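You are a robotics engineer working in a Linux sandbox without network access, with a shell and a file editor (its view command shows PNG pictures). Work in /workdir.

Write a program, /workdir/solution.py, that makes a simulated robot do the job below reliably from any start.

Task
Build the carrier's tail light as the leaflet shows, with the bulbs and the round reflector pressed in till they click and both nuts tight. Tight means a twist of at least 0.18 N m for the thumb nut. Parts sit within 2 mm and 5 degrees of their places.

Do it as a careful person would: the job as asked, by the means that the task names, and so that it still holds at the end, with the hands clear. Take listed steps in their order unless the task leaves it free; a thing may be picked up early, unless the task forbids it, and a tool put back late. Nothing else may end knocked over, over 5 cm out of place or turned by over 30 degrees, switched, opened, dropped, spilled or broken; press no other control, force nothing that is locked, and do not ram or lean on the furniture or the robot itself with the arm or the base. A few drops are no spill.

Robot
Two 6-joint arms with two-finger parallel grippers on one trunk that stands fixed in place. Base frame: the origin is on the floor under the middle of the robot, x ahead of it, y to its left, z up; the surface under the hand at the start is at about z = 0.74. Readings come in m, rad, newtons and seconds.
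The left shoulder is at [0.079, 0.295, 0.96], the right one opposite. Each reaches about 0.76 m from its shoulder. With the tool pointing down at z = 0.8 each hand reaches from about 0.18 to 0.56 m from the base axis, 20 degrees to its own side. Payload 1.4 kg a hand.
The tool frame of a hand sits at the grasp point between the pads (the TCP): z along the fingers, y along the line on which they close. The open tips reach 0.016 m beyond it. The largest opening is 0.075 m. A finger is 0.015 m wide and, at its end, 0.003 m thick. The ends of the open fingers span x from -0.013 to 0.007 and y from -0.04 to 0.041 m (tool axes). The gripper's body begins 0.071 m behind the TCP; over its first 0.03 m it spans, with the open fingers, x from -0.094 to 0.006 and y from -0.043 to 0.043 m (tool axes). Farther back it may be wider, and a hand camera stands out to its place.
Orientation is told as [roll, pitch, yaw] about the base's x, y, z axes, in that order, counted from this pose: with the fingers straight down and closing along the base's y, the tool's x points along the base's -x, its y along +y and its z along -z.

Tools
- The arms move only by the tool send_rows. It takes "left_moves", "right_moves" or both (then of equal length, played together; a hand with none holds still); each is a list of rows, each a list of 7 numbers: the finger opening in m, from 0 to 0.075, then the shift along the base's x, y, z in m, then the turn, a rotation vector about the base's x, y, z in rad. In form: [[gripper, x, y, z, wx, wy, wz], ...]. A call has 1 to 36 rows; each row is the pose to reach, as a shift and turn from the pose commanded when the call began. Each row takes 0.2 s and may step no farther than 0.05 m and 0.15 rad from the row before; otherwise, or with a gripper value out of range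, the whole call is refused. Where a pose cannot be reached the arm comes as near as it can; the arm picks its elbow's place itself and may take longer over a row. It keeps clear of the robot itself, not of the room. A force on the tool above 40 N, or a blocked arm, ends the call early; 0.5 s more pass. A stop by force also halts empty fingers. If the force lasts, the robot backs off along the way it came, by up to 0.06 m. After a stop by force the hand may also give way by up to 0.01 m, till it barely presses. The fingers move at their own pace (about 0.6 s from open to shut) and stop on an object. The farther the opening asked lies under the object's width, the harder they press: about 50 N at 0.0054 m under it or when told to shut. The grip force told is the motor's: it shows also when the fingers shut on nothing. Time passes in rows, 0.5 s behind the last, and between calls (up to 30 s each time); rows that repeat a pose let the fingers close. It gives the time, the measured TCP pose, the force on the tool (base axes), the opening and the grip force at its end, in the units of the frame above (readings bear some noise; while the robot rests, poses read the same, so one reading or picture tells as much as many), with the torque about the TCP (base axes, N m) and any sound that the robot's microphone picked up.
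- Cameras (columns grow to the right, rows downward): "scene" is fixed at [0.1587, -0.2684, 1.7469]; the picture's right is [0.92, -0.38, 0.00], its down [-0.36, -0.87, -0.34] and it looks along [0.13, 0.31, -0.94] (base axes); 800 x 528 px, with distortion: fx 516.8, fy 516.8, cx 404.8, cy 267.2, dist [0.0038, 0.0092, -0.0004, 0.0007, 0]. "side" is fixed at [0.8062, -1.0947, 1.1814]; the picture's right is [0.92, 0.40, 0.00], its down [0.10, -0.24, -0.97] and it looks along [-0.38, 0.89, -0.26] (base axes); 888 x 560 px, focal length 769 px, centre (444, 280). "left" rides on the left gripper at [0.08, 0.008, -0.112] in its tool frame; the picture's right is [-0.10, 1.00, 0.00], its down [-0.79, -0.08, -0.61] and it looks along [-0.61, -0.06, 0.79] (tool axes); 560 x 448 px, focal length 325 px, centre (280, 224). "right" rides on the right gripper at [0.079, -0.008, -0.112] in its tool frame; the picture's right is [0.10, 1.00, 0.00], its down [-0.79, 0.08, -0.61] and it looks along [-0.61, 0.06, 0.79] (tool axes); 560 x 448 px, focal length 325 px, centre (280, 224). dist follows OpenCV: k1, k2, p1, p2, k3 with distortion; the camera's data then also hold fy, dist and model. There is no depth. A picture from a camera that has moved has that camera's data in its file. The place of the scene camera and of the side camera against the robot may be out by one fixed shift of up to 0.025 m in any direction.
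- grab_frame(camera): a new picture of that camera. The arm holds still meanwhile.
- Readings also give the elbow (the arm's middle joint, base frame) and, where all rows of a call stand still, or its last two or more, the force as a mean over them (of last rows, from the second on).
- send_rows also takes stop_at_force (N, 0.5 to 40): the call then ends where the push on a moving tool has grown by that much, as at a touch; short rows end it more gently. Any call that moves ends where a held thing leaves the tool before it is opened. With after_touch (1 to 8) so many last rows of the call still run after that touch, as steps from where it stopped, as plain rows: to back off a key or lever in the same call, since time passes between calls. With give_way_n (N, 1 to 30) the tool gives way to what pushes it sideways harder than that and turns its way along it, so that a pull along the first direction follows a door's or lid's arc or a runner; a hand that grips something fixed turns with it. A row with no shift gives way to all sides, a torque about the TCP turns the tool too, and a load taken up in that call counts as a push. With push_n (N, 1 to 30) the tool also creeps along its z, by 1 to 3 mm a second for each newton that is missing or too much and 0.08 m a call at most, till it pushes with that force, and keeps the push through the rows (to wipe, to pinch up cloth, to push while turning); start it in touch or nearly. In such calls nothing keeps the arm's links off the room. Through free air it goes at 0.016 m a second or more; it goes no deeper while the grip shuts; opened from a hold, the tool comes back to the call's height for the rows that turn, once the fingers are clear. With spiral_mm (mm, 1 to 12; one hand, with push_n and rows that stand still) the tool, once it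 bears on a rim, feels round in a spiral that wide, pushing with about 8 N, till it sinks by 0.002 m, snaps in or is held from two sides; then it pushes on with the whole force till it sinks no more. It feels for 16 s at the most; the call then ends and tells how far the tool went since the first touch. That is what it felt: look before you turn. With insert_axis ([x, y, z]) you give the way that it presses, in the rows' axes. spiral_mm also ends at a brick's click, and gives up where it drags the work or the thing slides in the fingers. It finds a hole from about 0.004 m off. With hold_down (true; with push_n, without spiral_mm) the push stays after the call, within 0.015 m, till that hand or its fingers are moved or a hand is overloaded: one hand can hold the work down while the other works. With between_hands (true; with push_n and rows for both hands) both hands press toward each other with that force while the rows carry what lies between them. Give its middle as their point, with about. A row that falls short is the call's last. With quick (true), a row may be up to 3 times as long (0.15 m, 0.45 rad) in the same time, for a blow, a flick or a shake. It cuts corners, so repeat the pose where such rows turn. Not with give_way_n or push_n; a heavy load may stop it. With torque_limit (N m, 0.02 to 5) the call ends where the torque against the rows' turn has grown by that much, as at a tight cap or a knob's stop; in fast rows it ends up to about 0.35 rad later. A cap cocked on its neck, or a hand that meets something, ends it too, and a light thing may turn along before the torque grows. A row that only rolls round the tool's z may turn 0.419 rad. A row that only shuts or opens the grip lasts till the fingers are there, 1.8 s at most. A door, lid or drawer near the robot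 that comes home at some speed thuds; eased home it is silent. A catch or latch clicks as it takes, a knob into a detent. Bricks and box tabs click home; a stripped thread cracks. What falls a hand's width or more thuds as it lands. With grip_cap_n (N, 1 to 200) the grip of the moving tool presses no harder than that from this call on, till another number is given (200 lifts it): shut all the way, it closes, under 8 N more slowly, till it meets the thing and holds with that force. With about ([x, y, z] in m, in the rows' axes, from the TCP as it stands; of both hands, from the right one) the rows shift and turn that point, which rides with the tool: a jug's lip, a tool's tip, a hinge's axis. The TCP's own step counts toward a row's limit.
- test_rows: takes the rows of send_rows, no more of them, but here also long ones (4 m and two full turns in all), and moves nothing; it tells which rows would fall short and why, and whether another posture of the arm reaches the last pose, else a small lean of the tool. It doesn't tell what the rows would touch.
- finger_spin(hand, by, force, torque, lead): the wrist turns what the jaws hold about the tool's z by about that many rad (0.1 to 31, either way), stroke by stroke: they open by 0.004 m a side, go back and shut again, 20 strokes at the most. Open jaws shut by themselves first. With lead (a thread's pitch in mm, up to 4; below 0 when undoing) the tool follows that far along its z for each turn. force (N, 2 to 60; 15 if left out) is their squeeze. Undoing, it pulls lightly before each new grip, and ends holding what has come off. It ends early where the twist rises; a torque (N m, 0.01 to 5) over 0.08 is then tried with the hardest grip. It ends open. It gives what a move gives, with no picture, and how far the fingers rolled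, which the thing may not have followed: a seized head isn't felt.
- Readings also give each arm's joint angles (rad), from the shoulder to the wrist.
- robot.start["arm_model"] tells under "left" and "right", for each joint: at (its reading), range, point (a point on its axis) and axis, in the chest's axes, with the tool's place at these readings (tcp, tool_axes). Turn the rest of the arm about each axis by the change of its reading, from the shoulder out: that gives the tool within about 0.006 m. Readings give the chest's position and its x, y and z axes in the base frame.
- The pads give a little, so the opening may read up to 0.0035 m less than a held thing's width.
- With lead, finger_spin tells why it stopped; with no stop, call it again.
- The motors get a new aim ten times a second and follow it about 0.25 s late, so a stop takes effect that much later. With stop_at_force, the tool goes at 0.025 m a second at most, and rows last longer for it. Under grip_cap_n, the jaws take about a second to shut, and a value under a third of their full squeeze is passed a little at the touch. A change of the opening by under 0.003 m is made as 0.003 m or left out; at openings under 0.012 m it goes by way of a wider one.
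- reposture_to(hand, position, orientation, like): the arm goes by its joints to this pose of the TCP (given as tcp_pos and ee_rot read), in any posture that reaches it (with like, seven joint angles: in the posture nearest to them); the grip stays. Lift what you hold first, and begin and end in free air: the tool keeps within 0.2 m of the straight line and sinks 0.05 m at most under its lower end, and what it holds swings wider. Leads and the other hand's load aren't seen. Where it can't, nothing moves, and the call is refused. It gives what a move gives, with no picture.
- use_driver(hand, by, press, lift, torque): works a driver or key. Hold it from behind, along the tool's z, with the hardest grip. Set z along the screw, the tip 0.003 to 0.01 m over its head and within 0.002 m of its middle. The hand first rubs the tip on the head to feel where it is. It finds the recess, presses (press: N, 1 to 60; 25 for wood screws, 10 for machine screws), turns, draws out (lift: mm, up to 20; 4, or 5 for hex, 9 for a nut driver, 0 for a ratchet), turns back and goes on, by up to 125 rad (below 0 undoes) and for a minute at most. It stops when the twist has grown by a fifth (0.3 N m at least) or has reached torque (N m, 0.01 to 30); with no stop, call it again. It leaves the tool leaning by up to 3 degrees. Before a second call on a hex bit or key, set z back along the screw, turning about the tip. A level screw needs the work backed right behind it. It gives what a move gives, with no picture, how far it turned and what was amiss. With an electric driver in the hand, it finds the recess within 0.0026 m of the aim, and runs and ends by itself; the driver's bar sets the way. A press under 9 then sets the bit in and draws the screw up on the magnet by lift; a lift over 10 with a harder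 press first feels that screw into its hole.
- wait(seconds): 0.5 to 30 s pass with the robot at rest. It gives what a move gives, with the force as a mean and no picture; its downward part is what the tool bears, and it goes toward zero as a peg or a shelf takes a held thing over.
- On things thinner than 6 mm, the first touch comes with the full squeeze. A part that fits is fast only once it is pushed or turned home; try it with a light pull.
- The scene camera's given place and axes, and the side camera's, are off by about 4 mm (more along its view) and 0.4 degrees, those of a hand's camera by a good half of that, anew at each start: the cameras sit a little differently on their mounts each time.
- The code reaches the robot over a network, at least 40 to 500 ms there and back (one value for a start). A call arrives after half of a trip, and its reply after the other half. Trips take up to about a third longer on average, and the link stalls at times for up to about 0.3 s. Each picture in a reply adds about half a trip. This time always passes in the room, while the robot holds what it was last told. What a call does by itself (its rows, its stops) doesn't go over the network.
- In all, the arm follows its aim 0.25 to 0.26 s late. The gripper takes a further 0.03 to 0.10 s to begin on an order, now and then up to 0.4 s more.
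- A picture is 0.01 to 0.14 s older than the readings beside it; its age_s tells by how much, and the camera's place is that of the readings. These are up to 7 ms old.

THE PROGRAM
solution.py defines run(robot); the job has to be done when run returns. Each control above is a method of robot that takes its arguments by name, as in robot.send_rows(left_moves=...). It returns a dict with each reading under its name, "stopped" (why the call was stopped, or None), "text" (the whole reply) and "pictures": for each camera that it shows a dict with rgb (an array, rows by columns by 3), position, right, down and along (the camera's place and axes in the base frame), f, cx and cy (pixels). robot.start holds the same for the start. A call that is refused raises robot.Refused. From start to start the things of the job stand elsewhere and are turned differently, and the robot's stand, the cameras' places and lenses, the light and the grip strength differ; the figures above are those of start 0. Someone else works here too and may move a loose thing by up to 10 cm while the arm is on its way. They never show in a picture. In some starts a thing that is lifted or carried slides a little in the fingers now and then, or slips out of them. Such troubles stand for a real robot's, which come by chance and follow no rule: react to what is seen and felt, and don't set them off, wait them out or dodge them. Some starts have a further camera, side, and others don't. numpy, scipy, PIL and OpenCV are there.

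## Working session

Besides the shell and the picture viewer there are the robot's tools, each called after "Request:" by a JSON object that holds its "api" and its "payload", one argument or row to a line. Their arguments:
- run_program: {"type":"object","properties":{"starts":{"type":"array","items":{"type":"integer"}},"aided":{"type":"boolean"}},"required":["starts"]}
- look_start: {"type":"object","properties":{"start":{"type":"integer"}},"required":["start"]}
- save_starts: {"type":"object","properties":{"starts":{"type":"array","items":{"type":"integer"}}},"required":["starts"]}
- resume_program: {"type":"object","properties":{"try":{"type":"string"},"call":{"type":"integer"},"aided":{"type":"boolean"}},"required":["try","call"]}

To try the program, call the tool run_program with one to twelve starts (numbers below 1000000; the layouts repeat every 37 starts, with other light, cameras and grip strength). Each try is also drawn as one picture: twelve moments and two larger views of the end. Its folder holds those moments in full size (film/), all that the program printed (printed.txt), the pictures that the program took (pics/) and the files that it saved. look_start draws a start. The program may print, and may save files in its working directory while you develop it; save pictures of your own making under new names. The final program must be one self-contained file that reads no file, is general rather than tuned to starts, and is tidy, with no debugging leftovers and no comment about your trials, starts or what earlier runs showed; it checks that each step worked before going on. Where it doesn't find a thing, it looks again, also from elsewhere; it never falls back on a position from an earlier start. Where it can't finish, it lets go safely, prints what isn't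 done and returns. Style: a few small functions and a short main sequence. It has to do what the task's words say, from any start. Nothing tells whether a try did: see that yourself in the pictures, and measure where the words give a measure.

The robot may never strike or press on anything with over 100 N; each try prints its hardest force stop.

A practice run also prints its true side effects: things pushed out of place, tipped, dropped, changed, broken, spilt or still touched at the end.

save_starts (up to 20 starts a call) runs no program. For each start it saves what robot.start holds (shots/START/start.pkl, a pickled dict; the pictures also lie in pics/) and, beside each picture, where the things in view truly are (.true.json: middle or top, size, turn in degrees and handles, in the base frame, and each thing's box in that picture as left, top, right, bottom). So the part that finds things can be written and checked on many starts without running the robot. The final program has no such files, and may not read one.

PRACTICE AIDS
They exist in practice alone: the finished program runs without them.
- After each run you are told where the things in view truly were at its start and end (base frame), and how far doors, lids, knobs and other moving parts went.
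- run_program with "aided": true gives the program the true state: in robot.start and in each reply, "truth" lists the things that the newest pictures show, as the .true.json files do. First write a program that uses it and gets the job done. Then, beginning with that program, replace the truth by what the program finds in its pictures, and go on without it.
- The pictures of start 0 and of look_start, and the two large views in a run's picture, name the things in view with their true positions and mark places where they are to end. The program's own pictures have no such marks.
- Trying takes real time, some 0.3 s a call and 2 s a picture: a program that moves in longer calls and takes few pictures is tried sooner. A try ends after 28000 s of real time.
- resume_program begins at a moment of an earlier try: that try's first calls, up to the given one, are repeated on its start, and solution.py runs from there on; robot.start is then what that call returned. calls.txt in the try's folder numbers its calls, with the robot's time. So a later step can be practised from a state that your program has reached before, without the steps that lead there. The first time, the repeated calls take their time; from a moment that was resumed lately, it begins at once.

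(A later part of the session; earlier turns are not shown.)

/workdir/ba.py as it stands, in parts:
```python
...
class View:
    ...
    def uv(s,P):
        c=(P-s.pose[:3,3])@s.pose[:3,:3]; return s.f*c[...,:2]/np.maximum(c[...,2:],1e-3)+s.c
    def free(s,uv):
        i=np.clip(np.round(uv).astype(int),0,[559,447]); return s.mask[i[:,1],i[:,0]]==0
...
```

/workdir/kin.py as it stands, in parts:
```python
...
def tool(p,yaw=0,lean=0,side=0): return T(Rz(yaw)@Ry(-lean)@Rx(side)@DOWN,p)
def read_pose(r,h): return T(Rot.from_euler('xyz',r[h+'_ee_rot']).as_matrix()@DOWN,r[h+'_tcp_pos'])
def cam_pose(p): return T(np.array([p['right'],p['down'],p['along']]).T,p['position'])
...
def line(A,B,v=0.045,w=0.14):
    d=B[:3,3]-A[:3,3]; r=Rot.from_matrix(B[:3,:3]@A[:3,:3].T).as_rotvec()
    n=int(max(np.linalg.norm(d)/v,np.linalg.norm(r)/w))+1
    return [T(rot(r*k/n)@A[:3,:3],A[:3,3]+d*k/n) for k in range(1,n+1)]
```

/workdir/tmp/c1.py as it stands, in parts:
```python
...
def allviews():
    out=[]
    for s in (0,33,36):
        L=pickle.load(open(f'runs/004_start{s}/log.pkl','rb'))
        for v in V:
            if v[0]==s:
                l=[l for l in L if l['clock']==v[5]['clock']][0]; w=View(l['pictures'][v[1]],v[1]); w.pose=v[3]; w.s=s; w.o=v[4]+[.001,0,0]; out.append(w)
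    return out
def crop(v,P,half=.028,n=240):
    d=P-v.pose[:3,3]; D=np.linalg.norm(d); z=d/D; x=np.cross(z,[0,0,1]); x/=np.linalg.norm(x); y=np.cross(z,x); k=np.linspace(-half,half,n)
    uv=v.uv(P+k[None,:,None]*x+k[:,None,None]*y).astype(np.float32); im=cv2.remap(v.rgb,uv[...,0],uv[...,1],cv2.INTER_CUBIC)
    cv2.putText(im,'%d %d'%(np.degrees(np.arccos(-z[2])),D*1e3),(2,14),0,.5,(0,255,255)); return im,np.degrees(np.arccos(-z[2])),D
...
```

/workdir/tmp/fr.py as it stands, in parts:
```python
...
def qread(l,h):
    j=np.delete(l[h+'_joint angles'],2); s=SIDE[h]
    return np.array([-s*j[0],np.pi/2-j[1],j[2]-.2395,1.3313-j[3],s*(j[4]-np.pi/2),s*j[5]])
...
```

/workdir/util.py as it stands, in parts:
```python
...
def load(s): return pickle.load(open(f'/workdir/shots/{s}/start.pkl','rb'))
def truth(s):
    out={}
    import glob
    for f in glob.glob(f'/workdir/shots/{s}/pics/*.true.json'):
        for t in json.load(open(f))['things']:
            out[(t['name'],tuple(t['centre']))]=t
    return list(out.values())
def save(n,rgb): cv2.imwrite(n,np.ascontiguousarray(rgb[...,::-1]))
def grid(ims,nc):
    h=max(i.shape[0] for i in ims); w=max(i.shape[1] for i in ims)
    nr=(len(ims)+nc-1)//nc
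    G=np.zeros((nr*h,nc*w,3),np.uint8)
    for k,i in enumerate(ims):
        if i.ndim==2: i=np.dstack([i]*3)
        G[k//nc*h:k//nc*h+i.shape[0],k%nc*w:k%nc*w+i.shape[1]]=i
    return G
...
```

```bash
cd /workdir && cat > tmp/s1.py <<'E'
from util import *; from kin import *
import sys; sys.path.insert(0,'tmp')
from fr import *
L=pickle.load(open('runs/005_start0/log.pkl','rb'))
pr=None
for l in L:
    if l['h']!='left': continue
    q=qread(l,'left'); qc=ik(l['cmd'],'left')
    if pr is not None and l['tag'] in('zero','step','slow'): print(l['tag'],(qc-pr[1])*1e3,(q-pr[0])*1e3,(qc-q)*1e3, (ik(read_pose(l,'left'),'left')-q)*1e3)
    pr=q,qc
print(L[-3]['text'])
E
./py tmp/s1.py | cut -c1-190
```

```text
zero [0. 0. 0. 0. 0. 0.] [ 0.  2. -2. -2.  0.  0.] [-10.5  -7.6  -1.   -1.1   1.8   3.5] [ 0.4 -0.2  1.1  0.6  0.1 -0.5]
zero [0. 0. 0. 0. 0. 0.] [0. 0. 2. 0. 0. 0.] [-10.5  -7.6  -3.   -1.1   1.8   3.5] [ 0.4 -0.2 -0.9  0.6  0.1 -0.5]
zero [0. 0. 0. 0. 0. 0.] [0. 0. 0. 0. 0. 0.] [-10.5  -7.6  -3.   -1.1   1.8   3.5] [ 0.4 -0.2 -0.9  0.6  0.1 -0.5]
zero [0. 0. 0. 0. 0. 0.] [0. 0. 0. 0. 0. 0.] [-10.5  -7.6  -3.   -1.1   1.8   3.5] [ 0.5  0.  -0.1  1.2  0.1 -0.6]
step [ 1.5 -2.8 -4.2 -1.4 -0.  -1.5] [ 0. -5. -2.  0.  0.  0.] [-9.  -5.3 -5.2 -2.5  1.8  2. ] [ 0.3  0.1  1.1 -0.5  0.1 -0.3]
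step [ 1.5 -2.8 -4.2 -1.4 -0.  -1.5] [ 0. -6. -3.  0.  0.  0.] [-7.5 -2.1 -6.4 -3.9  1.8  0.5] [ 0.4  0.4 -0.7  0.3  0.1 -0.4]
step [ 1.5 -2.8 -4.2 -1.4 -0.  -1.5] [0. 0. 0. 0. 0. 0.] [ -6.   -4.9 -10.7  -5.3   1.8  -1. ] [ 0.4  0.6 -0.9 -0.1  0.1 -0.4]
step [ 1.5 -2.8 -4.2 -1.4 -0.  -1.5] [ 0. -3. -5.  0.  0.  0.] [-4.5 -4.7 -9.9 -6.8  1.8 -2.5] [ 0.  -1.4 -0.3  0.6  0.1 -0. ]
step [ 1.5 -2.8 -4.2 -1.4 -0.  -1.5] [ 1. -2. -6. -2.  0. -3.] [-4.  -5.5 -8.1 -6.2  1.8 -1. ] [ 0.6 -1.3 -0.3  0.7  0.3 -0.6]
step [ 1.5 -2.8 -4.3 -1.5 -0.  -1.5] [ 2. -3. -3.  2.  0. -2.] [-4.6 -5.3 -9.4 -9.7  1.8 -0.4] [-0.5 -1.3 -0.4 -1.5  0.3  0.5]
step [-1.5  2.8  4.3  1.5  0.   1.5] [0. 0. 0. 0. 0. 0.] [-6.  -2.5 -5.1 -8.2  1.8  1. ] [-0.7 -1.3 -0.9 -1.9  0.3  0.7]
step [-1.5  2.8  4.2  1.4  0.   1.5] [-3.  0.  0. -2.  0.  2.] [-4.5  0.3 -0.9 -4.8  1.8  0.5] [-0.6  0.  -0.3 -0.6  0.3  0.6]
step [-1.5  2.8  4.2  1.4  0.   1.5] [0. 0. 0. 0. 0. 0.] [-6.   3.1  3.3 -3.3  1.8  2. ] [-0.5 -0.4 -0.5 -0.4  0.3  0.5]
step [-1.5  2.8  4.2  1.4  0.   1.5] [0. 0. 2. 0. 0. 0.] [-7.5  5.9  5.6 -1.9  1.8  3.5] [-0.7  0.9  0.4  1.2  0.3  0.7]
step [-1.5  2.8  4.2  1.4  0.   1.5] [-4.  0.  0.  0.  0.  2.] [-5.   8.7  9.8 -0.5  1.8  3. ] [-0.1  0.2 -0.4 -0.3  0.6  0.1]
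step [-1.5  2.8  4.2  1.4  0.   1.5] [0. 3. 7. 0. 0. 0.] [-6.5  8.4  7.   0.9  1.8  4.5] [-0.9  0.2  0.1  0.6  0.8  0.9]
step [ 2.5  1.7  2.6  0.9 -0.  -2.5] [0. 0. 3. 2. 0. 0.] [-4.  10.1  6.5 -0.2  1.8  2. ] [ 1.1  0.3  0.8  0.5 -0.3 -1.1]
step [ 2.5  1.7  2.5  0.8 -0.  -2.5] [0. 0. 0. 0. 0. 0.] [-1.6 11.8  9.1  0.6  1.8 -0.4] [ 0.2 -0.6 -0.7 -2.1  0.9 -0.2]
step [ 2.5  1.7  2.5  0.8 -0.  -2.5] [2. 4. 7. 2. 0. 0.] [-1.1  9.5  4.6 -0.5  1.8 -2.9] [-1.  -0.4 -0.  -0.5  0.9 -1. ]
step [ 2.5  1.7  2.5  0.8 -0.  -2.5] [0. 0. 4. 1. 0. 0.] [ 1.4 11.2  3.1 -0.7  1.8 -5.4] [ 0.3 -0.9 -2.  -0.7 -0.1 -1.3]
step [ 2.5  1.7  2.5  0.8 -0.  -2.5] [ 3.  5.  1. -1.  0. -6.] [ 0.9  7.9  4.6  1.1  1.8 -1.9] [-0.1  0.1  0.  -1.   0.9  1.1]
step [ 2.5  1.7  2.5  0.8 -0.  -2.5] [0. 0. 0. 1. 0. 0.] [ 3.5  9.5  7.1  1.   1.8 -4.5] [-0.3 -0.5  0.1 -1.3  0.9  1.3]
step [-2.5 -1.7 -2.5 -0.8  0.   2.5] [0. 0. 2. 0. 0. 0.] [ 0.9  7.9  2.6  0.1  1.8 -1.9] [-0.3 -0.5 -1.9 -1.3  0.9  1.3]
step [-2.5 -1.7 -2.5 -0.8  0.   2.5] [-3.  2. -2. -1.  0.  2.] [ 1.4  4.2  2.1  0.3  1.8 -1.4] [ 0.  -1.5  0.6 -0.8  0.9 -0.1]
step [-2.5 -1.7 -2.5 -0.8  0.   2.5] [ 0. -2.  0.  1.  0.  0.] [-1.1  4.5 -0.4 -1.5  1.8  1.1] [-1.   2.   3.   1.8  0.2  1. ]
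step [-2.5 -1.7 -2.5 -0.8  0.   2.5] [-2.  2.  0. -1.  0.  0.] [-1.6  0.8 -2.9 -1.4  1.8  3.6] [-0.3 -1.8  0.7 -0.5  0.9  0.3]
step [-2.5 -1.7 -2.5 -0.8  0.   2.5] [ 0. -2.  0.  0.  0.  0.] [-4.   1.1 -5.5 -2.2  1.8  6. ] [0.6 1.  2.4 3.2 0.2 1.4]
step [-2.5 -1.7 -2.6 -0.9  0.   2.5] [-2.  0. -1.  0.  0.  5.] [-4.5 -0.6 -7.  -3.1  1.8  3.5] [-0.3 -1.1 -1.4 -0.3 -0.3  0.2]
step [ 0.   2.  -1.7 -3.6  0.   0. ] [-1.  2.  0. -2.  0.  2.] [-3.5 -0.6 -8.7 -4.7  1.8  1.5] [-0.5 -0.8 -0.8 -0.  -0.3 -0.5]
step [ 0.   2.  -1.7 -3.6  0.   0. ] [ 0.  0.  0. -4.  0. -2.] [ -3.5   1.4 -10.4  -4.4   1.8   3.5] [ 0.4 -1.1 -2.  -0.5 -0.1  1.6]
step [ 0.   1.9 -1.7 -3.6  0.   0. ] [ 0.  0. -4.  0.  0.  0.] [-3.5  3.3 -8.1 -8.   1.8  3.5] [-0.5 -1.6 -0.5 -0.9  0.9  1.5]
step [ 0.   1.9 -1.7 -3.6  0.   0. ] [ 0.  0. -2. -3.  0.  0.] [-3.5  5.2 -7.8 -8.6  1.8  3.5] [-0.2 -1.1 -0.2  0.   0.9  1.2]
step [ 0.   1.9 -1.7 -3.6  0.   0. ] [-2.  3. -1. -7.  0.  4.] [-1.5  4.1 -8.6 -5.3  1.8 -0.5] [-0.   1.2  0.5  0.2 -1.  -0. ]
step [ 0.   1.9 -1.7 -3.7  0.   0. ] [ 0.  0. -2. -4.  0.  0.] [-1.5  6.1 -8.3 -4.9  1.8 -0.5] [ 0.8  1.2  0.2  1.9 -1.  -0.9]
step [ 0.  -1.9  1.7  3.7  0.   0. ] [ 0.  0. -2.  0.  0.  0.] [-1.5  4.1 -4.6 -1.3  1.8 -0.5] [ 0.7  0.8  1.5  1.7 -1.  -0.8]
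step [ 0.  -1.9  1.7  3.6  0.   0. ] [ 2.  0.  2.  2.  0. -2.] [-3.5  2.2 -4.8  0.4  1.8  1.5] [-0.5 -0.5  0.   2.6  0.9  2.5]
step [ 0.  -1.9  1.7  3.6  0.   0. ] [0. 0. 0. 0. 0. 0.] [-3.5  0.3 -3.1  4.   1.8  1.5] [-1.4 -0.7 -0.3  2.5  0.9  1.4]
step [ 0.  -1.9  1.7  3.6  0.   0. ] [0. 0. 0. 4. 0. 2.] [-3.5 -1.6 -1.4  3.6  1.8 -0.5] [-0.9 -1.4 -0.9 -0.4 -0.8 -1.1]
step [ 0.  -2.   1.7  3.6  0.   0. ] [ 0. -2.  0.  3.  0. -2.] [-3.5 -1.6  0.3  4.3  1.8  1.5] [ 0.1  0.8 -2.6 -2.7  0.8  1.9]
step [ 0.  -2.   1.7  3.6  0.   0. ] [-2.  2.  2.  5.  0.  2.] [-1.5 -5.6 -0.   2.9  1.8 -0.5] [ 1.1 -0.9 -0.8  1.3 -0.6 -1.1]
slow [  6.  -11.2 -16.9  -5.7  -0.   -6. ] [  5. -12. -11.   0.   0.  -4.] [-0.5 -4.7 -5.9 -2.8  1.8 -2.5] [-0.6 -1.3 -0.2  0.5  0.1 -0.4]
slow [-6.  11.2 16.9  5.7  0.   6. ] [-3.  2.  9.  0.  0.  0.] [-3.5  4.4  2.   2.9  1.8  3.5] [-0.7 -0.3 -0.9 -0.5  0.9  0.7]
slow [ 10.    6.8  10.1   3.4  -0.  -10. ] [ 7.  0.  9.  6.  0. -5.] [-0.6 11.2  3.1  0.3  1.8 -1.4] [-0.6 -0.3 -2.  -0.9  0.8  0.6]
slow [-10.   -6.8 -10.1  -3.4   0.   10. ] [-6.  0. -6.  0.  0.  4.] [-4.5  4.4 -1.  -3.1  1.8  4.5] [ 0.5  0.4  0.7 -0.7 -0.3 -0.5]
slow [  0.    7.8  -6.8 -14.6   0.    0. ] [ -1.   1.  -7. -14.   0.   1.] [-3.5 11.2 -0.8 -3.6  1.8  3.5] [-1.3 -1.6 -1.6 -1.4  0.5  1.3]
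slow [ 0.  -7.8  6.8 14.6  0.   0. ] [0. 0. 2. 7. 0. 0.] [-3.5  3.4  4.   3.9  1.8  3.5] [-0.6  1.5  1.7  1.   0.2  0.6]
zero [  -6.8  165.4 -156.7 -328.4    0.8    6.8] [-3.  0.  0.  7.  0.  2.] [ 2.5  0.1 -0.4 -5.4  0.9 -0.5] [ 1.3  0.2 -0.8 -1.2 -1.  -1.3]
zero [ -0.6 -61.4  99.6 173.2  -0.7   0.6] [0. 0. 0. 0. 0. 2.] [-0.1 -0.3  0.2 -1.2  0.2 -1.9] [-0.3  0.1  0.4 -1.4  0.2 -1.7]
zero [-3.2 -1.9 -4.7 -4.7  1.2  3.2] [0. 0. 0. 0. 0. 0.] [-1.3  0.1  0.5  0.8  1.4  1.3] [-1.8  0.7  1.   0.7  1.4 -0.2]
zero [  0.6 -44.9   4.6  47.2  -3.8  -4.6] [0. 0. 0. 0. 0. 0.] [-0.7  0.5  0.6  1.1 -0.5 -1.3] [-0.7  0.5  0.6  1.1 -0.5 -1.3]
clock: 134.0
left_tcp_pos: [0.3104, 0.1165, 0.7639]
left_ee_rot: [-0.005, 0.0, -0.002]
left_contact_force: [-3.0, 2.3, 17.0]
left_mean force: [-1.94, 1.3, 13.36]
left_ft_torque: [0.05, -0.18, 0.02]
left_grip_width: 0.0
left_gripper_force: 35.6
left_joint angles: [0.555, 0.585, 0.0, 1.998, 0.557, 1.567, 0.555]
left_elbow: [0.2011, 0.2129, 1.1799]
right_tcp_pos: [0.273, -0.4611, 0.9806]
right_ee_rot: [-0.002, -0.011, 0.002]
right_contact_force: [0.2, 0.2, -0.2]
right_mean force: [-0.24, 0.03, -0.09]
right_ft_torque: [-0.02, -0.02, 0.0]
right_grip_width: 0.0749
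right_gripper_force: 0.0
right_joint angles: [-0.562, 0.108, 0.0, 1.707, 1.316, 1.567, -0.564]
right_elbow: [0.101, -0.3259, 1.2221]
left joints allow a turn about the tool's z of: [2.793, -1.396]
chest position: [-0.0002, 0.0001, 0.9602]
chest axes: [[1.0, 0.0, 0.0002], [0.0, 1.0, 0.0], [-0.0002, 0.0, 1.0]]
```

```bash
cd /workdir && grep -h "crease" tmp/*.py | head -8; cat > tmp/s2.py <<'E'
from util import *
import sys; sys.path.insert(0,'tmp')
A=[]
for s in range(37):
    tr=truth(s); b=[t for t in tr if t['name']=='lens bezel'][0]['centre']
    for t in tr:
        if t['name']!='lens bezel': A.append((s,t['name'].split()[-1],t['centre'][0]-b[0]+.097,t['centre'][1]-b[1],t['centre'][0],t['centre'][1],t['tilt'],t['centre'][2]))
for k in('cup','bulb','lens'):
    X=np.array([a[2:] for a in A if a[1]==k]); print(k,len(X),X.min(0).round(3),X.max(0).round(3),np.unique((X[:,4]/10).round()*10,return_counts=True))
print(sorted({(round(a[2],3),round(a[3],3),a[7]) for a in A if a[1]=='bulb' and a[6]<20}))
im=np.full((700,1100,3),255,np.uint8); f=lambda x,y:(int(550-y*1000),int(400-x*1000))
cv2.rectangle(im,f(-.192,-.329),f(.136,.329),(0,0,0)); cv2.rectangle(im,f(-.033,-.186),f(.033,.186),(0,0,0))
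for a in A: cv2.circle(im,f(a[2],a[3]),4,dict(cup=(0,0,255),bulb=(0,160,0),lens=(255,0,0))[a[1]],-1 if a[6]<5 else 1)
save('tmp/a.png',im)
from c1 import *
W=allviews(); ims=[]
for s,P,hf in [(0,(0,0,.772),.035),(0,(0,.168,.772),.03),(0,(-.057,0,.757),.03),(0,(.223-.373,.051-.02,.773),.04),(0,(.206-.373,-.128,.773),.04),(0,(.198-.373,-.218,.758),.03),(0,(.372-.373,-.307,.758),.03)]:
    c=[crop(v,np.array(P),hf,n=200) for v in W if v.s==s and v.free(v.uv(np.array([P])))[0]]
    c=sorted(sorted(c,key=lambda c:c[2])[:14],key=lambda c:c[1]); c=[c[int(k)] for k in np.linspace(0,len(c)-1,7)]
    ims+=[x[0] for x in c]
save('tmp/b.png',grid(ims,7))
E
./py tmp/s2.py
```

```text
cup 185 [-0.192 -0.028  0.194 -0.058  0.     0.751] [ 0.267  0.352  0.729  0.462 76.     0.76 ] (array([ 0., 20., 30., 70., 80.]), array([153,  18,   7,   4,   3]))
bulb 185 [-0.22  -0.392  0.183 -0.434  0.     0.749] [1.96e-01 1.60e-02 7.07e-01 8.60e-02 1.10e+02 7.67e-01] (array([  0.,  90., 110.]), array([ 37, 144,   4]))
lens 185 [-0.183 -0.353  0.192 -0.418  0.     0.769] [-2.10e-02  3.53e-01  4.96e-01  4.23e-01  2.20e+01  7.73e-01] (array([ 0., 10., 20.]), array([174,   5,   6]))
[(-0.028, -0.289, 0.767), (-0.028, -0.247, 0.767), (0.027, -0.31, 0.767), (0.027, -0.268, 0.767), (0.027, -0.226, 0.767)]
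```

View /workdir/tmp/a.png

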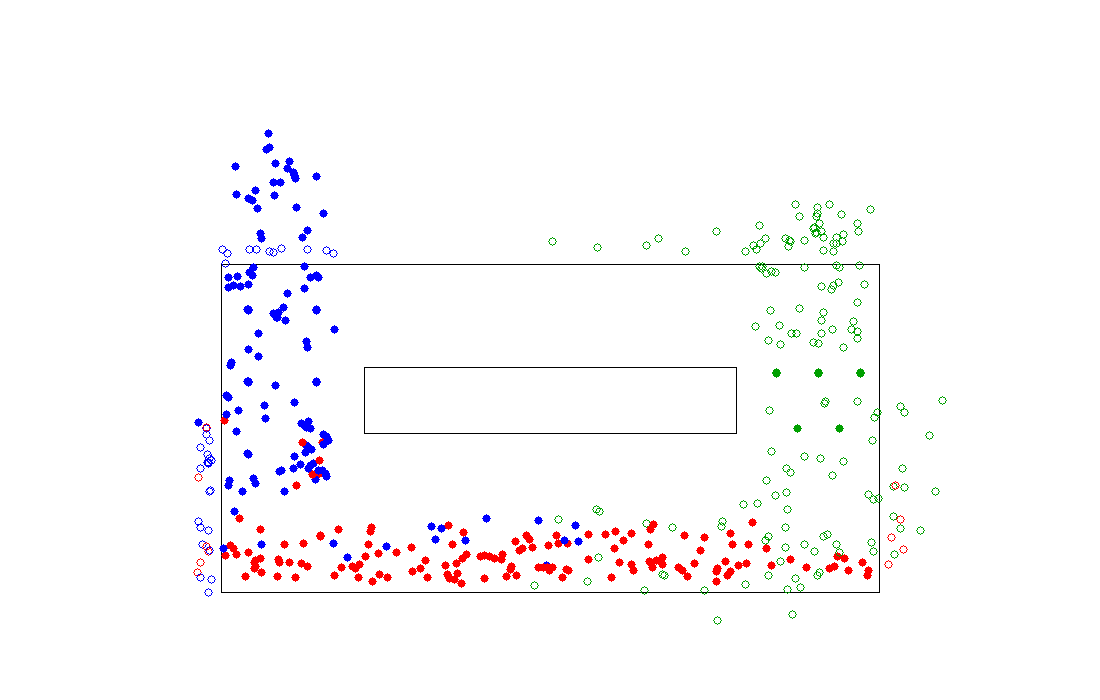

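View /workdir/tmp/b.png

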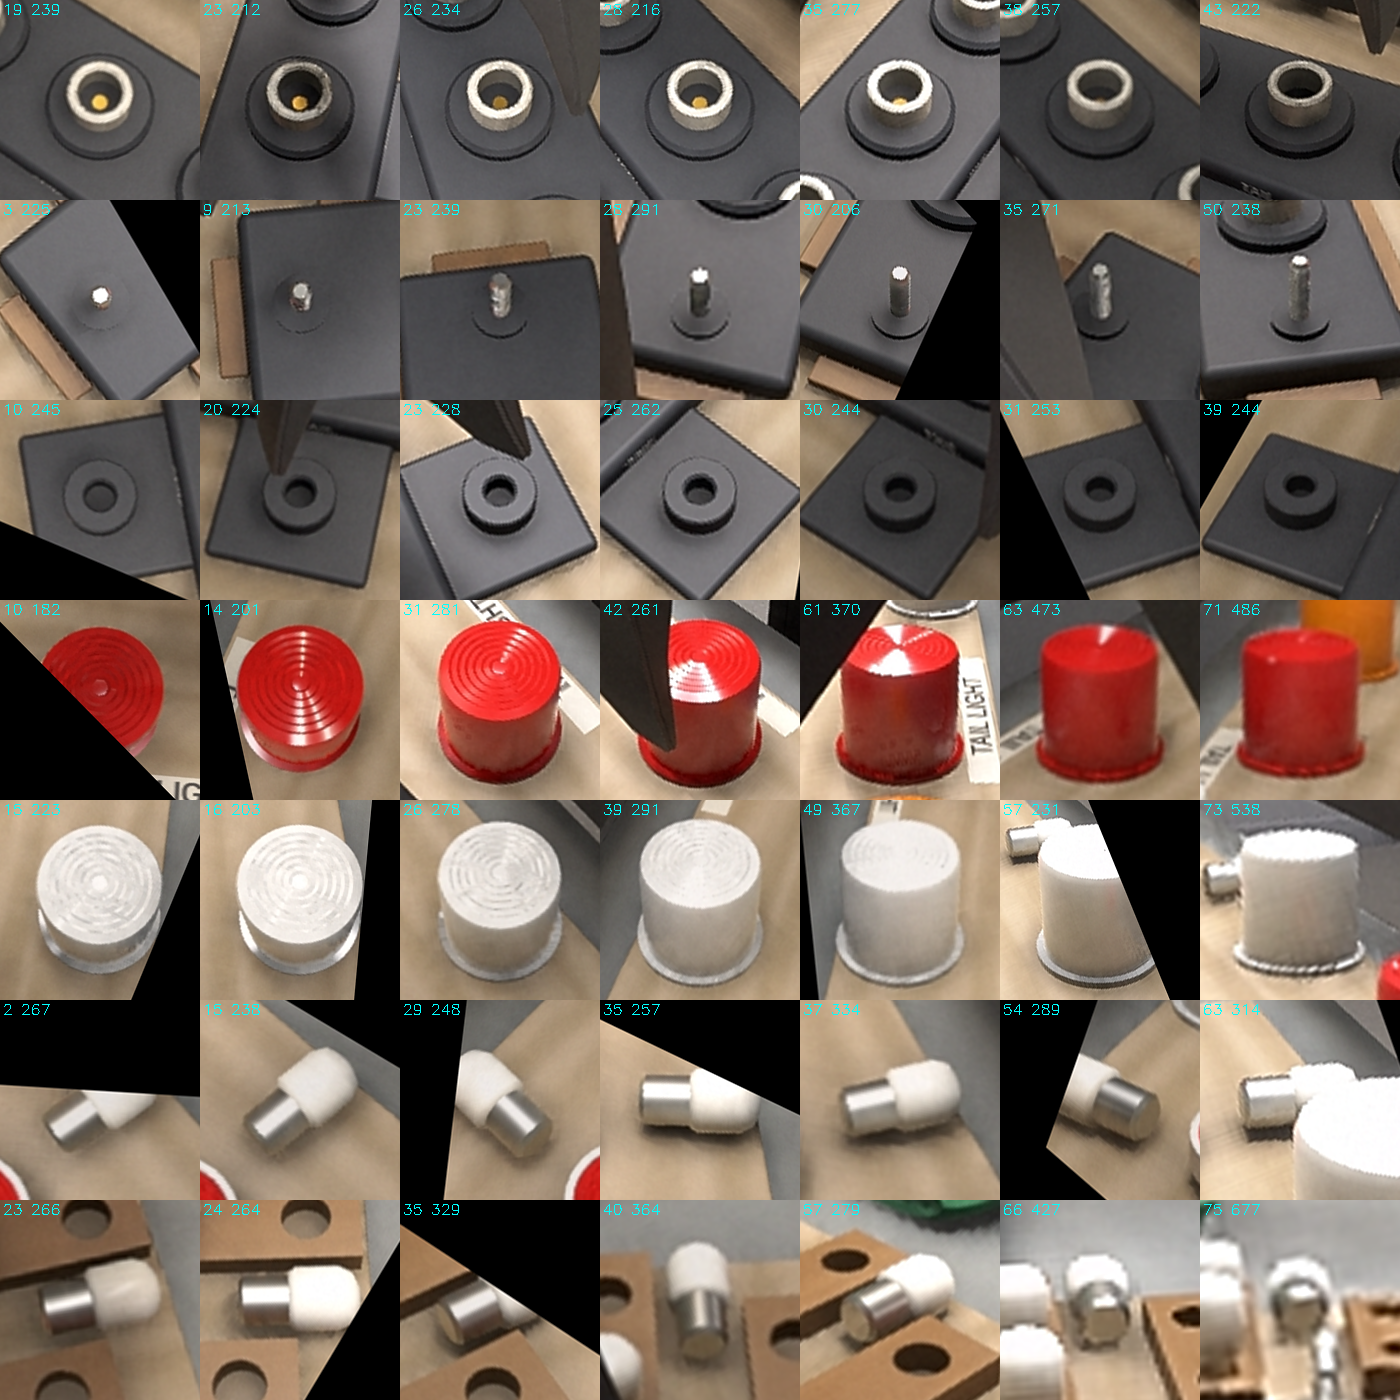

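```bash
mkdir -p /workdir/src && cd /workdir && cat > src/a_geometry.py <<'E'
import itertools
from dataclasses import dataclass, field, replace
from functools import lru_cache

import cv2
import numpy as np
from scipy import ndimage
from scipy.spatial.transform import Rotation

MM, DEG = 1e-3, np.pi / 180
X, Y, Z = np.eye(3)


# ------------------------------------------------------------------ poses

def norm(v):
    return np.linalg.norm(v, axis=-1)


def unit(v):
    return v / np.maximum(norm(v), 1e-12)[..., None]


def dot(a, b):
    return (a * b).sum(-1)


def angle(a, b):
    return np.arccos(np.clip(dot(a, b), -1, 1))


def shift(v):
    v = np.asarray(v, float)
    pose = np.tile(np.eye(4), v.shape[:-1] + (1, 1))
    pose[..., :3, 3] = v
    return pose


def turn(axis, by=1.0):
    v = np.multiply.outer(by, axis)
    pose = shift(0 * v)
    pose[..., :3, :3] = Rotation.from_rotvec(v).as_matrix()
    return pose


def frame(origin, axis, toward=X + 0.01 * Y):
    """The pose at origin with its z along axis and its x on the side of toward."""
    y = unit(np.cross(axis, toward + 1e-9 * Y))
    pose = shift(origin)
    pose[:3, :3] = np.c_[np.cross(y, axis), y, axis]
    return pose


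def carry(pose, points):
    return points @ np.swapaxes(pose[..., :3, :3], -1, -2) + pose[..., None, :3, 3]


def nudge(pose, step):
    """The pose shifted by step[:3] and turned about its own origin by step[3:]."""
    return shift(pose[:3, 3] + step[:3]) @ turn(step[3:]) @ shift(-pose[:3, 3]) @ pose


def between(a, b):
    """The step that nudges pose a to pose b."""
    return np.r_[b[:3, 3] - a[:3, 3], Rotation.from_matrix(b[:3, :3] @ a[:3, :3].T).as_rotvec()]


inverse = np.linalg.inv
DOWN = turn(Y, np.pi)


# ------------------------------------------------------------------ arm kinematics
# Joints: heading, upper arm's elevation, elbow bend, wrist bend, side swing, roll.

SIDES = {'left': 1, 'right': -1}
SHOULDER = np.array([0.06, 0.3, 0.96])
STEP, UPPER, FORE, DROP = 0.02, 0.264, 0.2522, 0.074
WRIST = np.array([-0.0439, 0, -0.1662])
JOINT_AXES = np.array([Z, -Y, Y, -Y, X, Z])
JOINT_MIN = np.array([-2.0, -0.45, 0.12, -0.17, -1.5, -2.05])
JOINT_MAX = np.array([2.0, 2.6, 2.75, 2.8, 1.5, 2.05])


def links(q, side):
    """The poses of the six links and, last, of the tool."""
    offsets = [SHOULDER * [1, side, 1], STEP * X, UPPER * X, FORE * X, -DROP * Z, 0 * Z]
    local = shift(offsets) @ turn(JOINT_AXES * q[:, None])
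    return np.array(list(itertools.accumulate([*local, DOWN @ shift(-WRIST)], np.matmul)))


def joints(tool, side):
    """The joint angles for tool poses; the elbow's bend is zero for those out of reach."""
    x, y, z = (tool[..., :3, k] for k in range(3))
    wrist = tool[..., :3, 3] + tool[..., :3, :3] @ WRIST - SHOULDER * [1, side, 1]
    heading = np.arctan2(wrist[..., 1], wrist[..., 0])
    c, s = np.cos(heading), np.sin(heading)
    lean = np.arctan2(c * z[..., 0] + s * z[..., 1], -z[..., 2])
    swing = np.arcsin(np.clip(c * z[..., 1] - s * z[..., 0], -1, 1))
    ahead = np.stack([np.cos(lean) * c, np.cos(lean) * s, np.sin(lean)], -1)
    roll = np.arctan2(-dot(y, ahead), -dot(x, ahead))
    out = norm(wrist[..., :2]) - STEP - DROP * np.sin(lean)
    up = wrist[..., 2] + DROP * np.cos(lean)
    bend = np.arccos(np.clip((out ** 2 + up ** 2 - UPPER ** 2 - FORE ** 2) / (2 * UPPER * FORE), -1, 1))
    rise = np.arctan2(up, out) + np.arctan2(FORE * np.sin(bend), UPPER + FORE * np.cos(bend))
    return np.stack([heading, rise, bend, lean - rise + bend, swing, roll], -1)


def joint_room(q):
    return np.minimum(q - JOINT_MIN, JOINT_MAX - q).min(-1)
E
cat > src/b_models.py <<'E'
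from a_geometry import *


# ------------------------------------------------------------------ what the things look like
# All places are in the board's frame: the origin lies on the floor under the middle of the
# housing, x points across the housing toward the leaflet, y along it to the left.

TABLE, BOARD, HOUSING = 0.740, 0.749, 0.7626
BOARD_X, BOARD_Y = (-0.1923, 0.1361), 0.3292
SOCKETS = 0.056 * np.arange(2, -3, -1)
STUDS = (0.168, -0.168)
SOCKET_TOP, STUD_TOP, TAB_TOP, TAB_X = 0.7804, 0.787, 0.7635, -0.057
RACKS = ((0.027, 3), (-0.028, 2))
RACK_Y, RACK_PITCH, RACK_TOP = -0.268, 0.042, 0.759


def line_edge(a, b, outward, rounding=0.0):
    """Edge points, one a row: place, direction, the normal of the side face, rounding radius."""
    a, b = np.array(a), np.array(b)
    count = max(2, int(norm(b - a) / (5 * MM)))
    points = a + np.outer(np.arange(count) + 0.5, b - a) / count - rounding * (outward + Z)
    return np.c_[points, np.tile([*unit(b - a), *outward, rounding], (count, 1))]


def ring_edge(x, y, z, radius):
    """The top edge of a boss or, with a radius below zero, of a hole."""
    count = int(8 + abs(radius) / MM)
    around = (np.arange(count) + 0.5) * 2 * np.pi / count
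    out = np.c_[np.cos(around), np.sin(around), 0 * around]
    return np.c_[[x, y, z] + radius * out, np.cross(Z, out), out, 0 * around]


def box_edges(x0, x1, y0, y1, z, rounding=0.0, corner=2 * MM):
    sides = [line_edge((x, y0 + corner, z), (x, y1 - corner, z), n, rounding) for x, n in ((x0, -X), (x1, X))]
    ends = [line_edge((x0 + corner, y, z), (x1 - corner, y, z), n, rounding) for y, n in ((y0, -Y), (y1, Y))]
    return np.vstack(sides + ends)


def block(x0, x1, y0, y1, top):
    """An upright solid as a row: middle, half sizes, turn, rounding radius, top."""
    return [(x0 + x1) / 2, (y0 + y1) / 2, (x1 - x0) / 2, (y1 - y0) / 2, 0, 0, top]


def post(x, y, radius, top):
    return [x, y, 0, 0, 0, radius, top]


def fixture():
    """The edges and the solids of the board with the housing in its cleats."""
    boxes = [(*BOARD_X, -BOARD_Y, BOARD_Y, BOARD)]
    boxes += [(x - 0.0142, x + 0.0142, RACK_Y - half, RACK_Y + half, RACK_TOP)
              for x, holes in RACKS for half in [holes * RACK_PITCH / 2 - 0.0037]]
    for side in (1, -1):
        boxes += [(*sorted([0.034 * s, 0.0425 * s]), *sorted([0.0841 * side, 0.1575 * side]), 0.7536)
                  for s in (1, -1)]
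        boxes += [(-0.0193, 0.0193, *sorted([0.187 * side, 0.1957 * side]), 0.7536)]
    housing, tab = (-0.033, 0.033, -0.186, 0.186, HOUSING), (-0.079, -0.028, -0.025, 0.025, 0.755)
    posts = [(0, y, SOCKET_TOP, 0.011) for y in SOCKETS] + [(0, y, STUD_TOP, 0.002) for y in STUDS]
    posts += [(TAB_X, 0, TAB_TOP, 0.0107), (-0.093, -0.27, 0.758, 0.01)]
    posts += [(0.0901 - 0.072 * (k // 2), 0.302 - 0.068 * (k % 2), 0.7505, 0.0104) for k in range(5)]
    holes = [(0, y, SOCKET_TOP, -0.0077) for y in SOCKETS] + [(TAB_X, 0, TAB_TOP, -0.0045)]
    holes += [(x, RACK_Y + RACK_PITCH * (k - (n - 1) / 2), RACK_TOP, -0.0077) for x, n in RACKS for k in range(n)]
    edges = [box_edges(*box) for box in boxes + [(-0.1907, -0.1773, -0.055, 0.055, BOARD)]]
    edges += [box_edges(*housing, 3 * MM, 6 * MM), box_edges(*tab, 2 * MM, 4 * MM)]
    edges += [ring_edge(*ring) for ring in posts + holes]
    solids = [block(*box) for box in boxes + [housing, tab]] + [post(x, y, r, z) for x, y, z, r in posts]
    return np.vstack(edges), np.array(solids)


FIXTURE_EDGES, FIXTURE_SOLIDS = fixture()


def silhouette(edges, eye):
    """Those edge points that stand against what lies behind them, with their directions."""
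    sight = unit(eye - edges[:, :3])
    far = dot(sight, edges[:, 6:9]) < 0
    edges, sight = edges[far], sight[far]
    out = unit(np.cross(edges[:, 3:6], sight))
    out *= np.sign(dot(out, edges[:, 6:9] + Z))[:, None]
    return edges[:, :3] + out * edges[:, 9:], edges[:, 3:6]


def distance(points, solids):
    """From each point to each solid; below zero inside."""
    x, y, half_x, half_y, yaw, radius, top = solids.T.astype(np.float32)
    points = points[..., None, :].astype(np.float32)
    dx, dy, c, s = points[..., 0] - x, points[..., 1] - y, np.cos(yaw), np.sin(yaw)
    u, v = abs(c * dx + s * dy) - half_x, abs(c * dy - s * dx) - half_y
    beside = np.sqrt(np.maximum(u, 0) ** 2 + np.maximum(v, 0) ** 2) + np.minimum(np.maximum(u, v), 0) - radius
    above = points[..., 2] - top
    return np.where((beside > 0) & (above > 0), np.sqrt(beside ** 2 + above ** 2), np.maximum(beside, above))


def hidden(points, eye, solids):
    """Whether a solid stands between the eye and each point."""
    sight = unit(eye - points)
    steps = np.array([2, 4, 7, 11, 16, 23, 31, 40, 52, 66]) * MM
    return (distance(points[:, None] + steps[:, None] * sight[:, None], solids) < -0.3 * MM).any((1, 2))


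def ground(point):
    on_board = BOARD_X[0] < point[0] < BOARD_X[1] and abs(point[1]) < BOARD_Y
    return BOARD if on_board else TABLE


class Shape:
    """A turned part. Its section runs from the foot round the outside to the top, as
    (radius, height) in mm, with a third number where the corner shows as a line."""

    def __init__(self, *section):
        self.section = np.array([corner[:2] for corner in section]) * MM
        self.marked = [len(corner) > 2 for corner in section]
        self.radius, self.height = self.section.max(0)
        self.inside = np.zeros((400, 400), np.uint8)
        cv2.fillPoly(self.inside, [np.round(self.section * 4000).astype(np.int32) + [0, 1]], 1)

    @lru_cache(maxsize=None)
    def outline(self, degrees):
        """The points and directions of its lines, seen from the x side, so far off its axis."""
        eye = self.height / 2 * Z + 0.2 * (np.sin(degrees * DEG) * X + np.cos(degrees * DEG) * Z)
        runs = np.roll(self.section, -1, 0) - self.section
        normals = unit(runs[:, ::-1] * [1, -1])
        points, directions = [], []
        for k, (r, z) in enumerate(self.section):
            ring = ring_edge(0, 0, z, r)
            before, after = (dot(eye - ring[:, :3], n[0] * ring[:, 6:9] + n[1] * Z) > 0 for n in normals[[k - 1, k]])
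            convex = normals[k - 1] @ runs[k] < 0
            shows = (r > 0) & ((convex & (before != after)) | (self.marked[k] & before & after))
            points += [*ring[shows, :3]]
            directions += [*ring[shows, 3:6]]
            cosine = (r - normals[k, 1] * (eye[2] - z) / max(normals[k, 0], 1e-9)) / max(eye[0], 1e-9)
            if normals[k, 0] > 0 and abs(cosine) < 1:
                count = int(norm(runs[k]) / (3 * MM) + 0.5)
                for side, i in itertools.product((1, -1), range(count)):
                    plane = np.array([[cosine, side * np.sqrt(1 - cosine ** 2), 0], Z])
                    points.append((self.section[k] + runs[k] * (i + 0.5) / count) @ plane)
                    directions.append(unit(runs[k]) @ plane)
        points, directions = np.array(points), np.array(directions)
        rays = points[:, None] + np.arange(1, 60, 0.7)[:, None] * MM * unit(eye - points)[:, None]
        cells = np.clip(np.stack([rays[..., 2] * 4000 + 1.5, norm(rays[..., :2]) * 4000 + 1.5]), 0, 399).astype(int)
        seen = self.inside[cells[0], cells[1]].sum(1) < 3
        return points[seen], directions[seen]


SHAPES = {
    'cup': Shape((11.5, 0, 1), (14, 0, 1), (14, 7), (18.3, 15), (18.3, 22, 1), (16, 22, 1), (16, 15), (11.5, 7, 1)),
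    'bulb': Shape((0, 0), (6, 0), (7, 1), (7, 16, 1), (9.5, 16.5), (9.5, 29), (8.5, 32.5), (6, 35), (3, 36), (0, 36)),
    'lens': Shape((21, 0, 1), (25.5, 0), (25.5, 2), (22.7, 2), (22.7, 46), (0, 48), (0, 45), (21, 45)),
    'nut': Shape((3, 0, 1), (7, 0), (7, 9), (12.8, 9), (12.8, 19), (3, 19, 1)),
    'reflector': Shape((0, 0), (4, 0), (4, 10), (20, 10), (20, 18), (17, 18, 1), (0, 19)),
}
E
cat > tmp/p1.py <<'E'
import sys; sys.path[:0]=['src','tmp']
from util import *
from c1 import allviews,crop
from b_models import *
W=allviews()
def outl(sh,o,ax,eye):
    e=eye-o-ax*sh.height/2; P,t=sh.outline(int(round(angle(unit(e),ax)/DEG/2))*2); F=frame(o,ax,e); return carry(F,P),t@F[:3,:3].T
ims=[]
for k,s,P,ax in [('cup',0,(.31,.257,.749),Z),('lens',0,(.223,.051,.749),Z),('bulb',0,(.4,-.206,.749),Z),('nut',0,(.468,-.213,.749),Z),('reflector',0,(.247,-.208,.749),Z)]:
    sh=SHAPES[k]; V=[v for v in W if v.s==s and v.free(v.uv(np.array([P])-v.o))[0]]; o=np.array(P)-V[0].o; c=o+ax*sh.height/2
    V=sorted(sorted(V,key=lambda v:norm(v.pose[:3,3]-c))[:12],key=lambda v:angle(unit(v.pose[:3,3]-c),Z))
    for i in np.linspace(0,len(V)-1,5).astype(int):
        v=V[i]; uv=v.uv(outl(sh,o,ax,v.pose[:3,3])[0]); m=v.uv(c); hf=int(max(sh.height,2*sh.radius)*.85*v.f/norm(v.pose[:3,3]-c)); sc=300/(2*hf)
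        A=np.array([[sc,0,150-sc*m[0]],[0,sc,150-sc*m[1]]]); im=cv2.warpAffine(v.rgb,A,(300,300),flags=cv2.INTER_CUBIC)
        for u in uv@A[:,:2].T+A[:,2]: cv2.circle(im,tuple((u*8).round().astype(int)),12,(0,255,0),-1,cv2.LINE_AA,3)
        ims.append(im)
save('tmp/a.png',grid(ims,5))
E
./py tmp/p1.py
```

```text
(no output)
```

View /workdir/tmp/a.png

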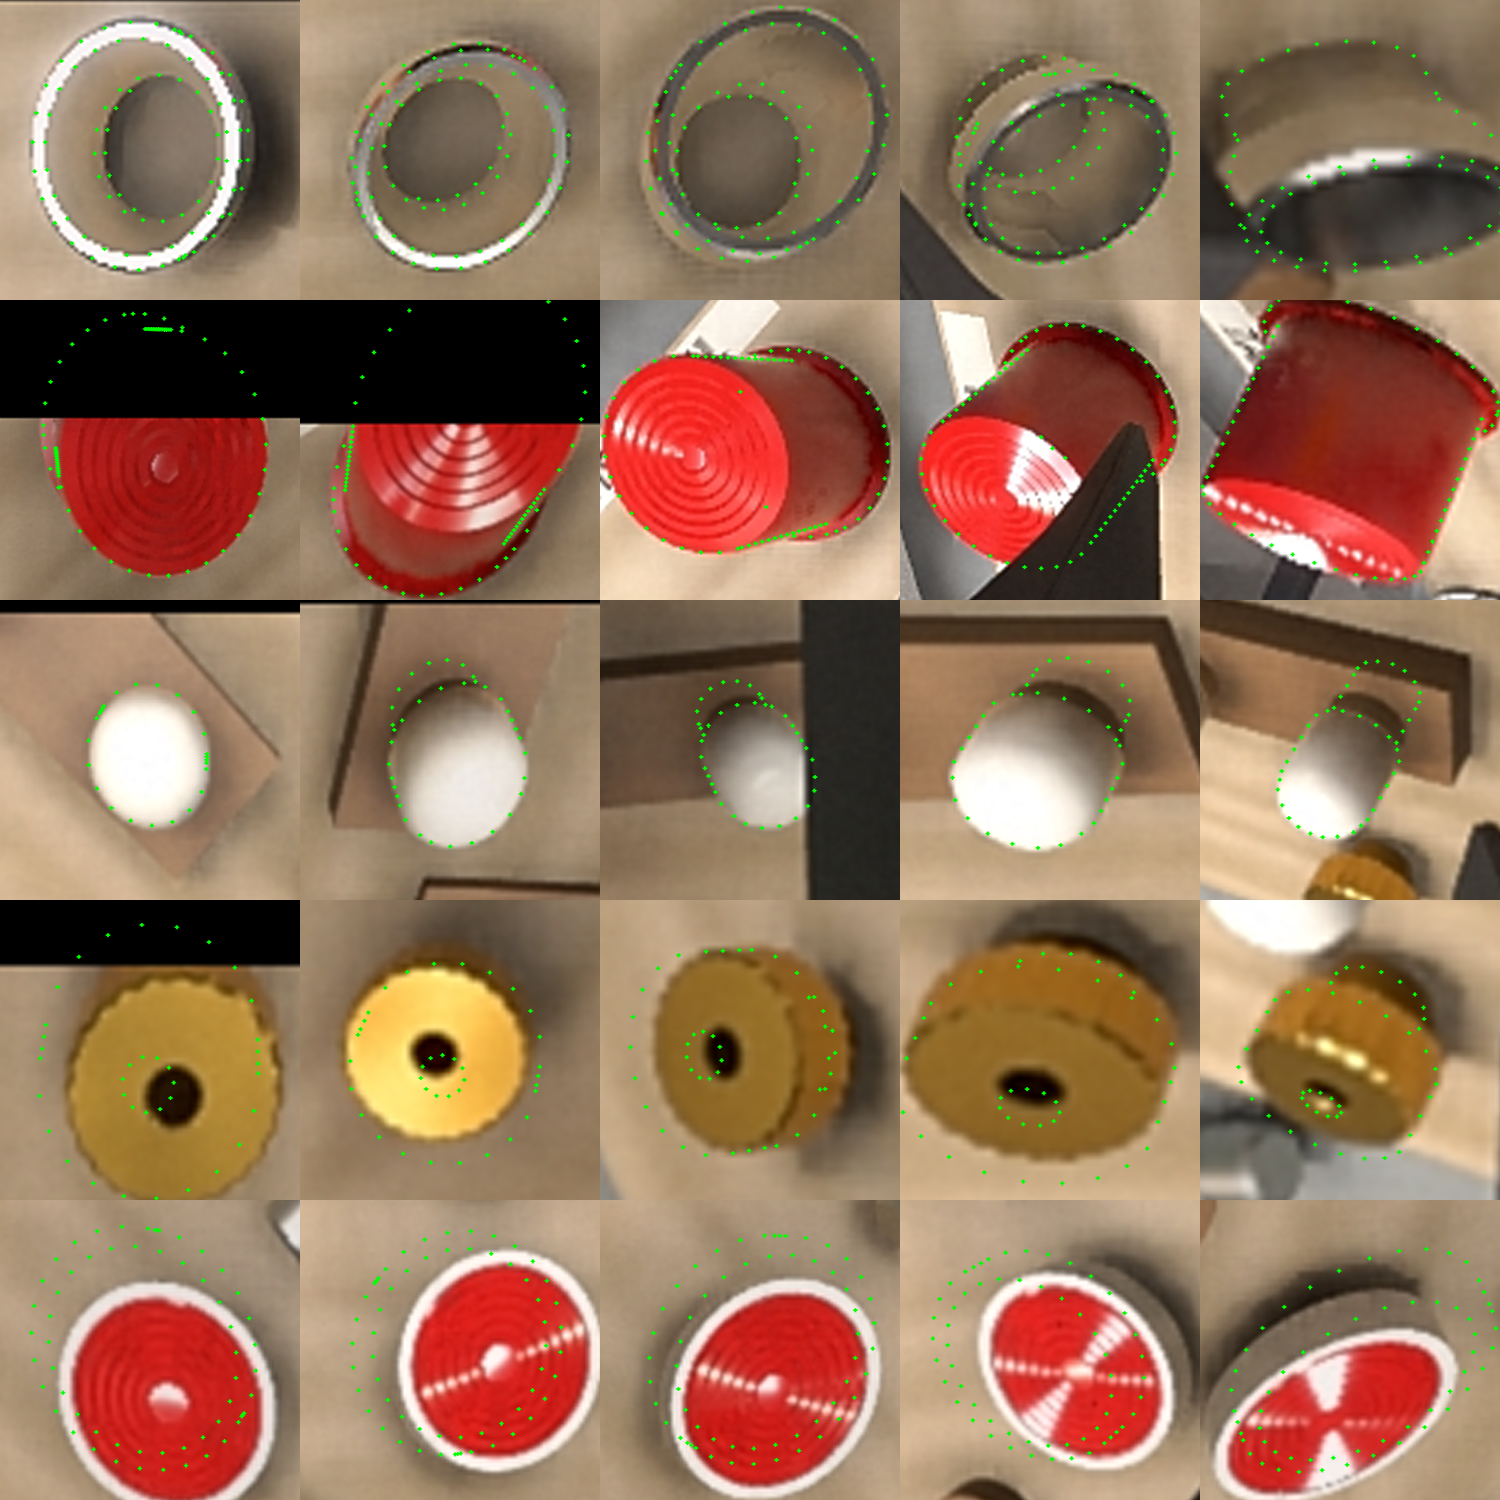

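```bash
cd /workdir && cat >> src/b_models.py <<'E'


class Bezel:
    """The flat frame; its own x runs across it and its origin is in the middle of its underside."""
    width, length, height, radius = 0.058, 0.3666, 0.009, 0.029
    edges = np.vstack([box_edges(-width / 2, width / 2, -length / 2, length / 2, height, corner=12 * MM)]
                      + [ring_edge(0, y, 0.009, -0.0242) for y in SOCKETS]
                      + [ring_edge(0, y, 0.009, -0.0033) for y in STUDS])


SHAPES['bezel'] = Bezel()


@dataclass(eq=False)
class Part:
    kind: str
    pose: np.ndarray
    colour: str = ''
    fitted: bool = False

    @property
    def shape(self):
        return SHAPES[self.kind]

    @property
    def axis(self):
        return self.pose[:3, 2]

    @property
    def middle(self):
        return self.pose[:3, 3] + self.axis * self.shape.height / 2

    def at(self, pose):
        return replace(self, pose=pose)

    def lines(self, eye):
        if self.kind == 'bezel':
            pose = self.pose
            points, directions = silhouette(self.shape.edges, carry(inverse(pose), eye)[0])
        else:
            pose = frame(self.pose[:3, 3], self.axis, eye - self.middle)
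            points, directions = self.shape.outline(2 * round(angle(unit(eye - self.middle), self.axis) / DEG / 2))
        return carry(pose, points), directions @ pose[:3, :3].T

    def solid(self):
        shape, (x, y, z) = self.shape, self.middle
        if self.kind == 'bezel':
            return [x, y, shape.width / 2, shape.length / 2, np.arctan2(*self.pose[1::-1, 0]), 0, z + shape.height / 2]
        flat = norm(self.axis[:2])
        top = self.pose[2, 3] + (shape.section @ [flat, self.axis[2]]).max()
        length = max(flat * shape.height / 2 - 0.4 * flat * shape.radius, 0)
        return [x, y, length, 0, np.arctan2(*self.axis[1::-1]), shape.radius, top]


# The finger by its height along the tool: z, x of its back edge, thickness (mm).
FINGER = np.array([(16, -6, 3), (11, -11, 3.7), (5, -17, 5), (-3, -24, 7), (-12, -32, 9.5), (-25, -43, 13),
                   (-40, -56, 18), (-56, -88, 24), (-71, -94, 27)]) * MM


def finger_points(opening, side):
    return np.array([(x, side * (opening / 2 + y), z) for z, back, thick in FINGER
                     for x in np.linspace(back, 7 * MM, 3) for y in (0, thick)])


BODY_POINTS = np.array(list(itertools.product(np.linspace(-94, 6, 5), np.linspace(-43, 43, 5), (-71, -101)))) * MM
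E
cat > tmp/p2.py <<'E'
import sys; sys.path[:0]=['src','tmp']
from util import *
from kin import read_pose,cam_pose
from b_models import *
L=pickle.load(open('runs/005_start0/log.pkl','rb')); ims=[]
for h in SIDES:
  for l in [l for l in L if h in l['pictures'] and l['h']==h][:6:2]:
    p=l['pictures'][h]; M=inverse(cam_pose(p))@read_pose(l,h); im=p['rgb'].copy(); im=(255*(im/255.)**.6).astype(np.uint8)
    for P in (finger_points(l[h+'_grip_width'],1),finger_points(l[h+'_grip_width'],-1),BODY_POINTS):
        c=carry(M,P); uv=p['f']*c[:,:2]/c[:,2:]+[p['cx'],p['cy']]; cv2.polylines(im,[cv2.convexHull(uv.round().astype(np.int32))],True,(0,255,0))
    ims.append(im)
save('tmp/a.png',grid(ims,3))
ims=[]
for s in range(8):
    st=load(s)
    for h in SIDES:
        p=st['pictures'][h]; M=inverse(read_pose(st,h))@cam_pose(p); print(s,h,(M[:3,3]*1e3).round(1),(M[:3,2]).round(3),p['f'])
    ims.append(st['pictures']['left']['rgb'][150:230,170:400])
save('tmp/b.png',cv2.resize(grid(ims,2),None,fx=2,fy=2))
E
./py tmp/p2.py
```

```text
0 left [  79.     7.2 -112.1] [-0.607 -0.06   0.792] 324.9
0 right [  79.4   -7.1 -113.4] [-0.606  0.059  0.793] 324.9
1 left [  79.3    7.3 -112.1] [-0.611 -0.06   0.789] 324.9
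1 right [  79.7   -7.7 -113.2] [-0.611  0.06   0.79 ] 324.9
2 left [  80.4    7.9 -112.3] [-0.611 -0.061  0.789] 324.9
2 right [  79.    -8.1 -113.8] [-0.61   0.059  0.791] 324.9
3 left [  80.1    7.5 -112. ] [-0.609 -0.06   0.791] 324.9
3 right [  79.    -7.9 -113.6] [-0.609  0.06   0.791] 324.9
4 left [  79.5    7.2 -112.5] [-0.609 -0.06   0.791] 324.9
4 right [  79.3   -7.7 -113.2] [-0.61  0.06  0.79] 324.9
5 left [  78.9    7.7 -112. ] [-0.608 -0.059  0.791] 324.9
5 right [  80.1   -7.9 -113.1] [-0.61  0.06  0.79] 324.9
6 left [  79.     7.8 -112.4] [-0.608 -0.059  0.792] 324.9
6 right [  80.    -7.9 -113.5] [-0.61  0.06  0.79] 324.9
7 left [  80.1    8.2 -112.2] [-0.61  -0.059  0.79 ] 324.9
7 right [  79.4   -8.  -113.4] [-0.61   0.061  0.79 ] 324.9
```

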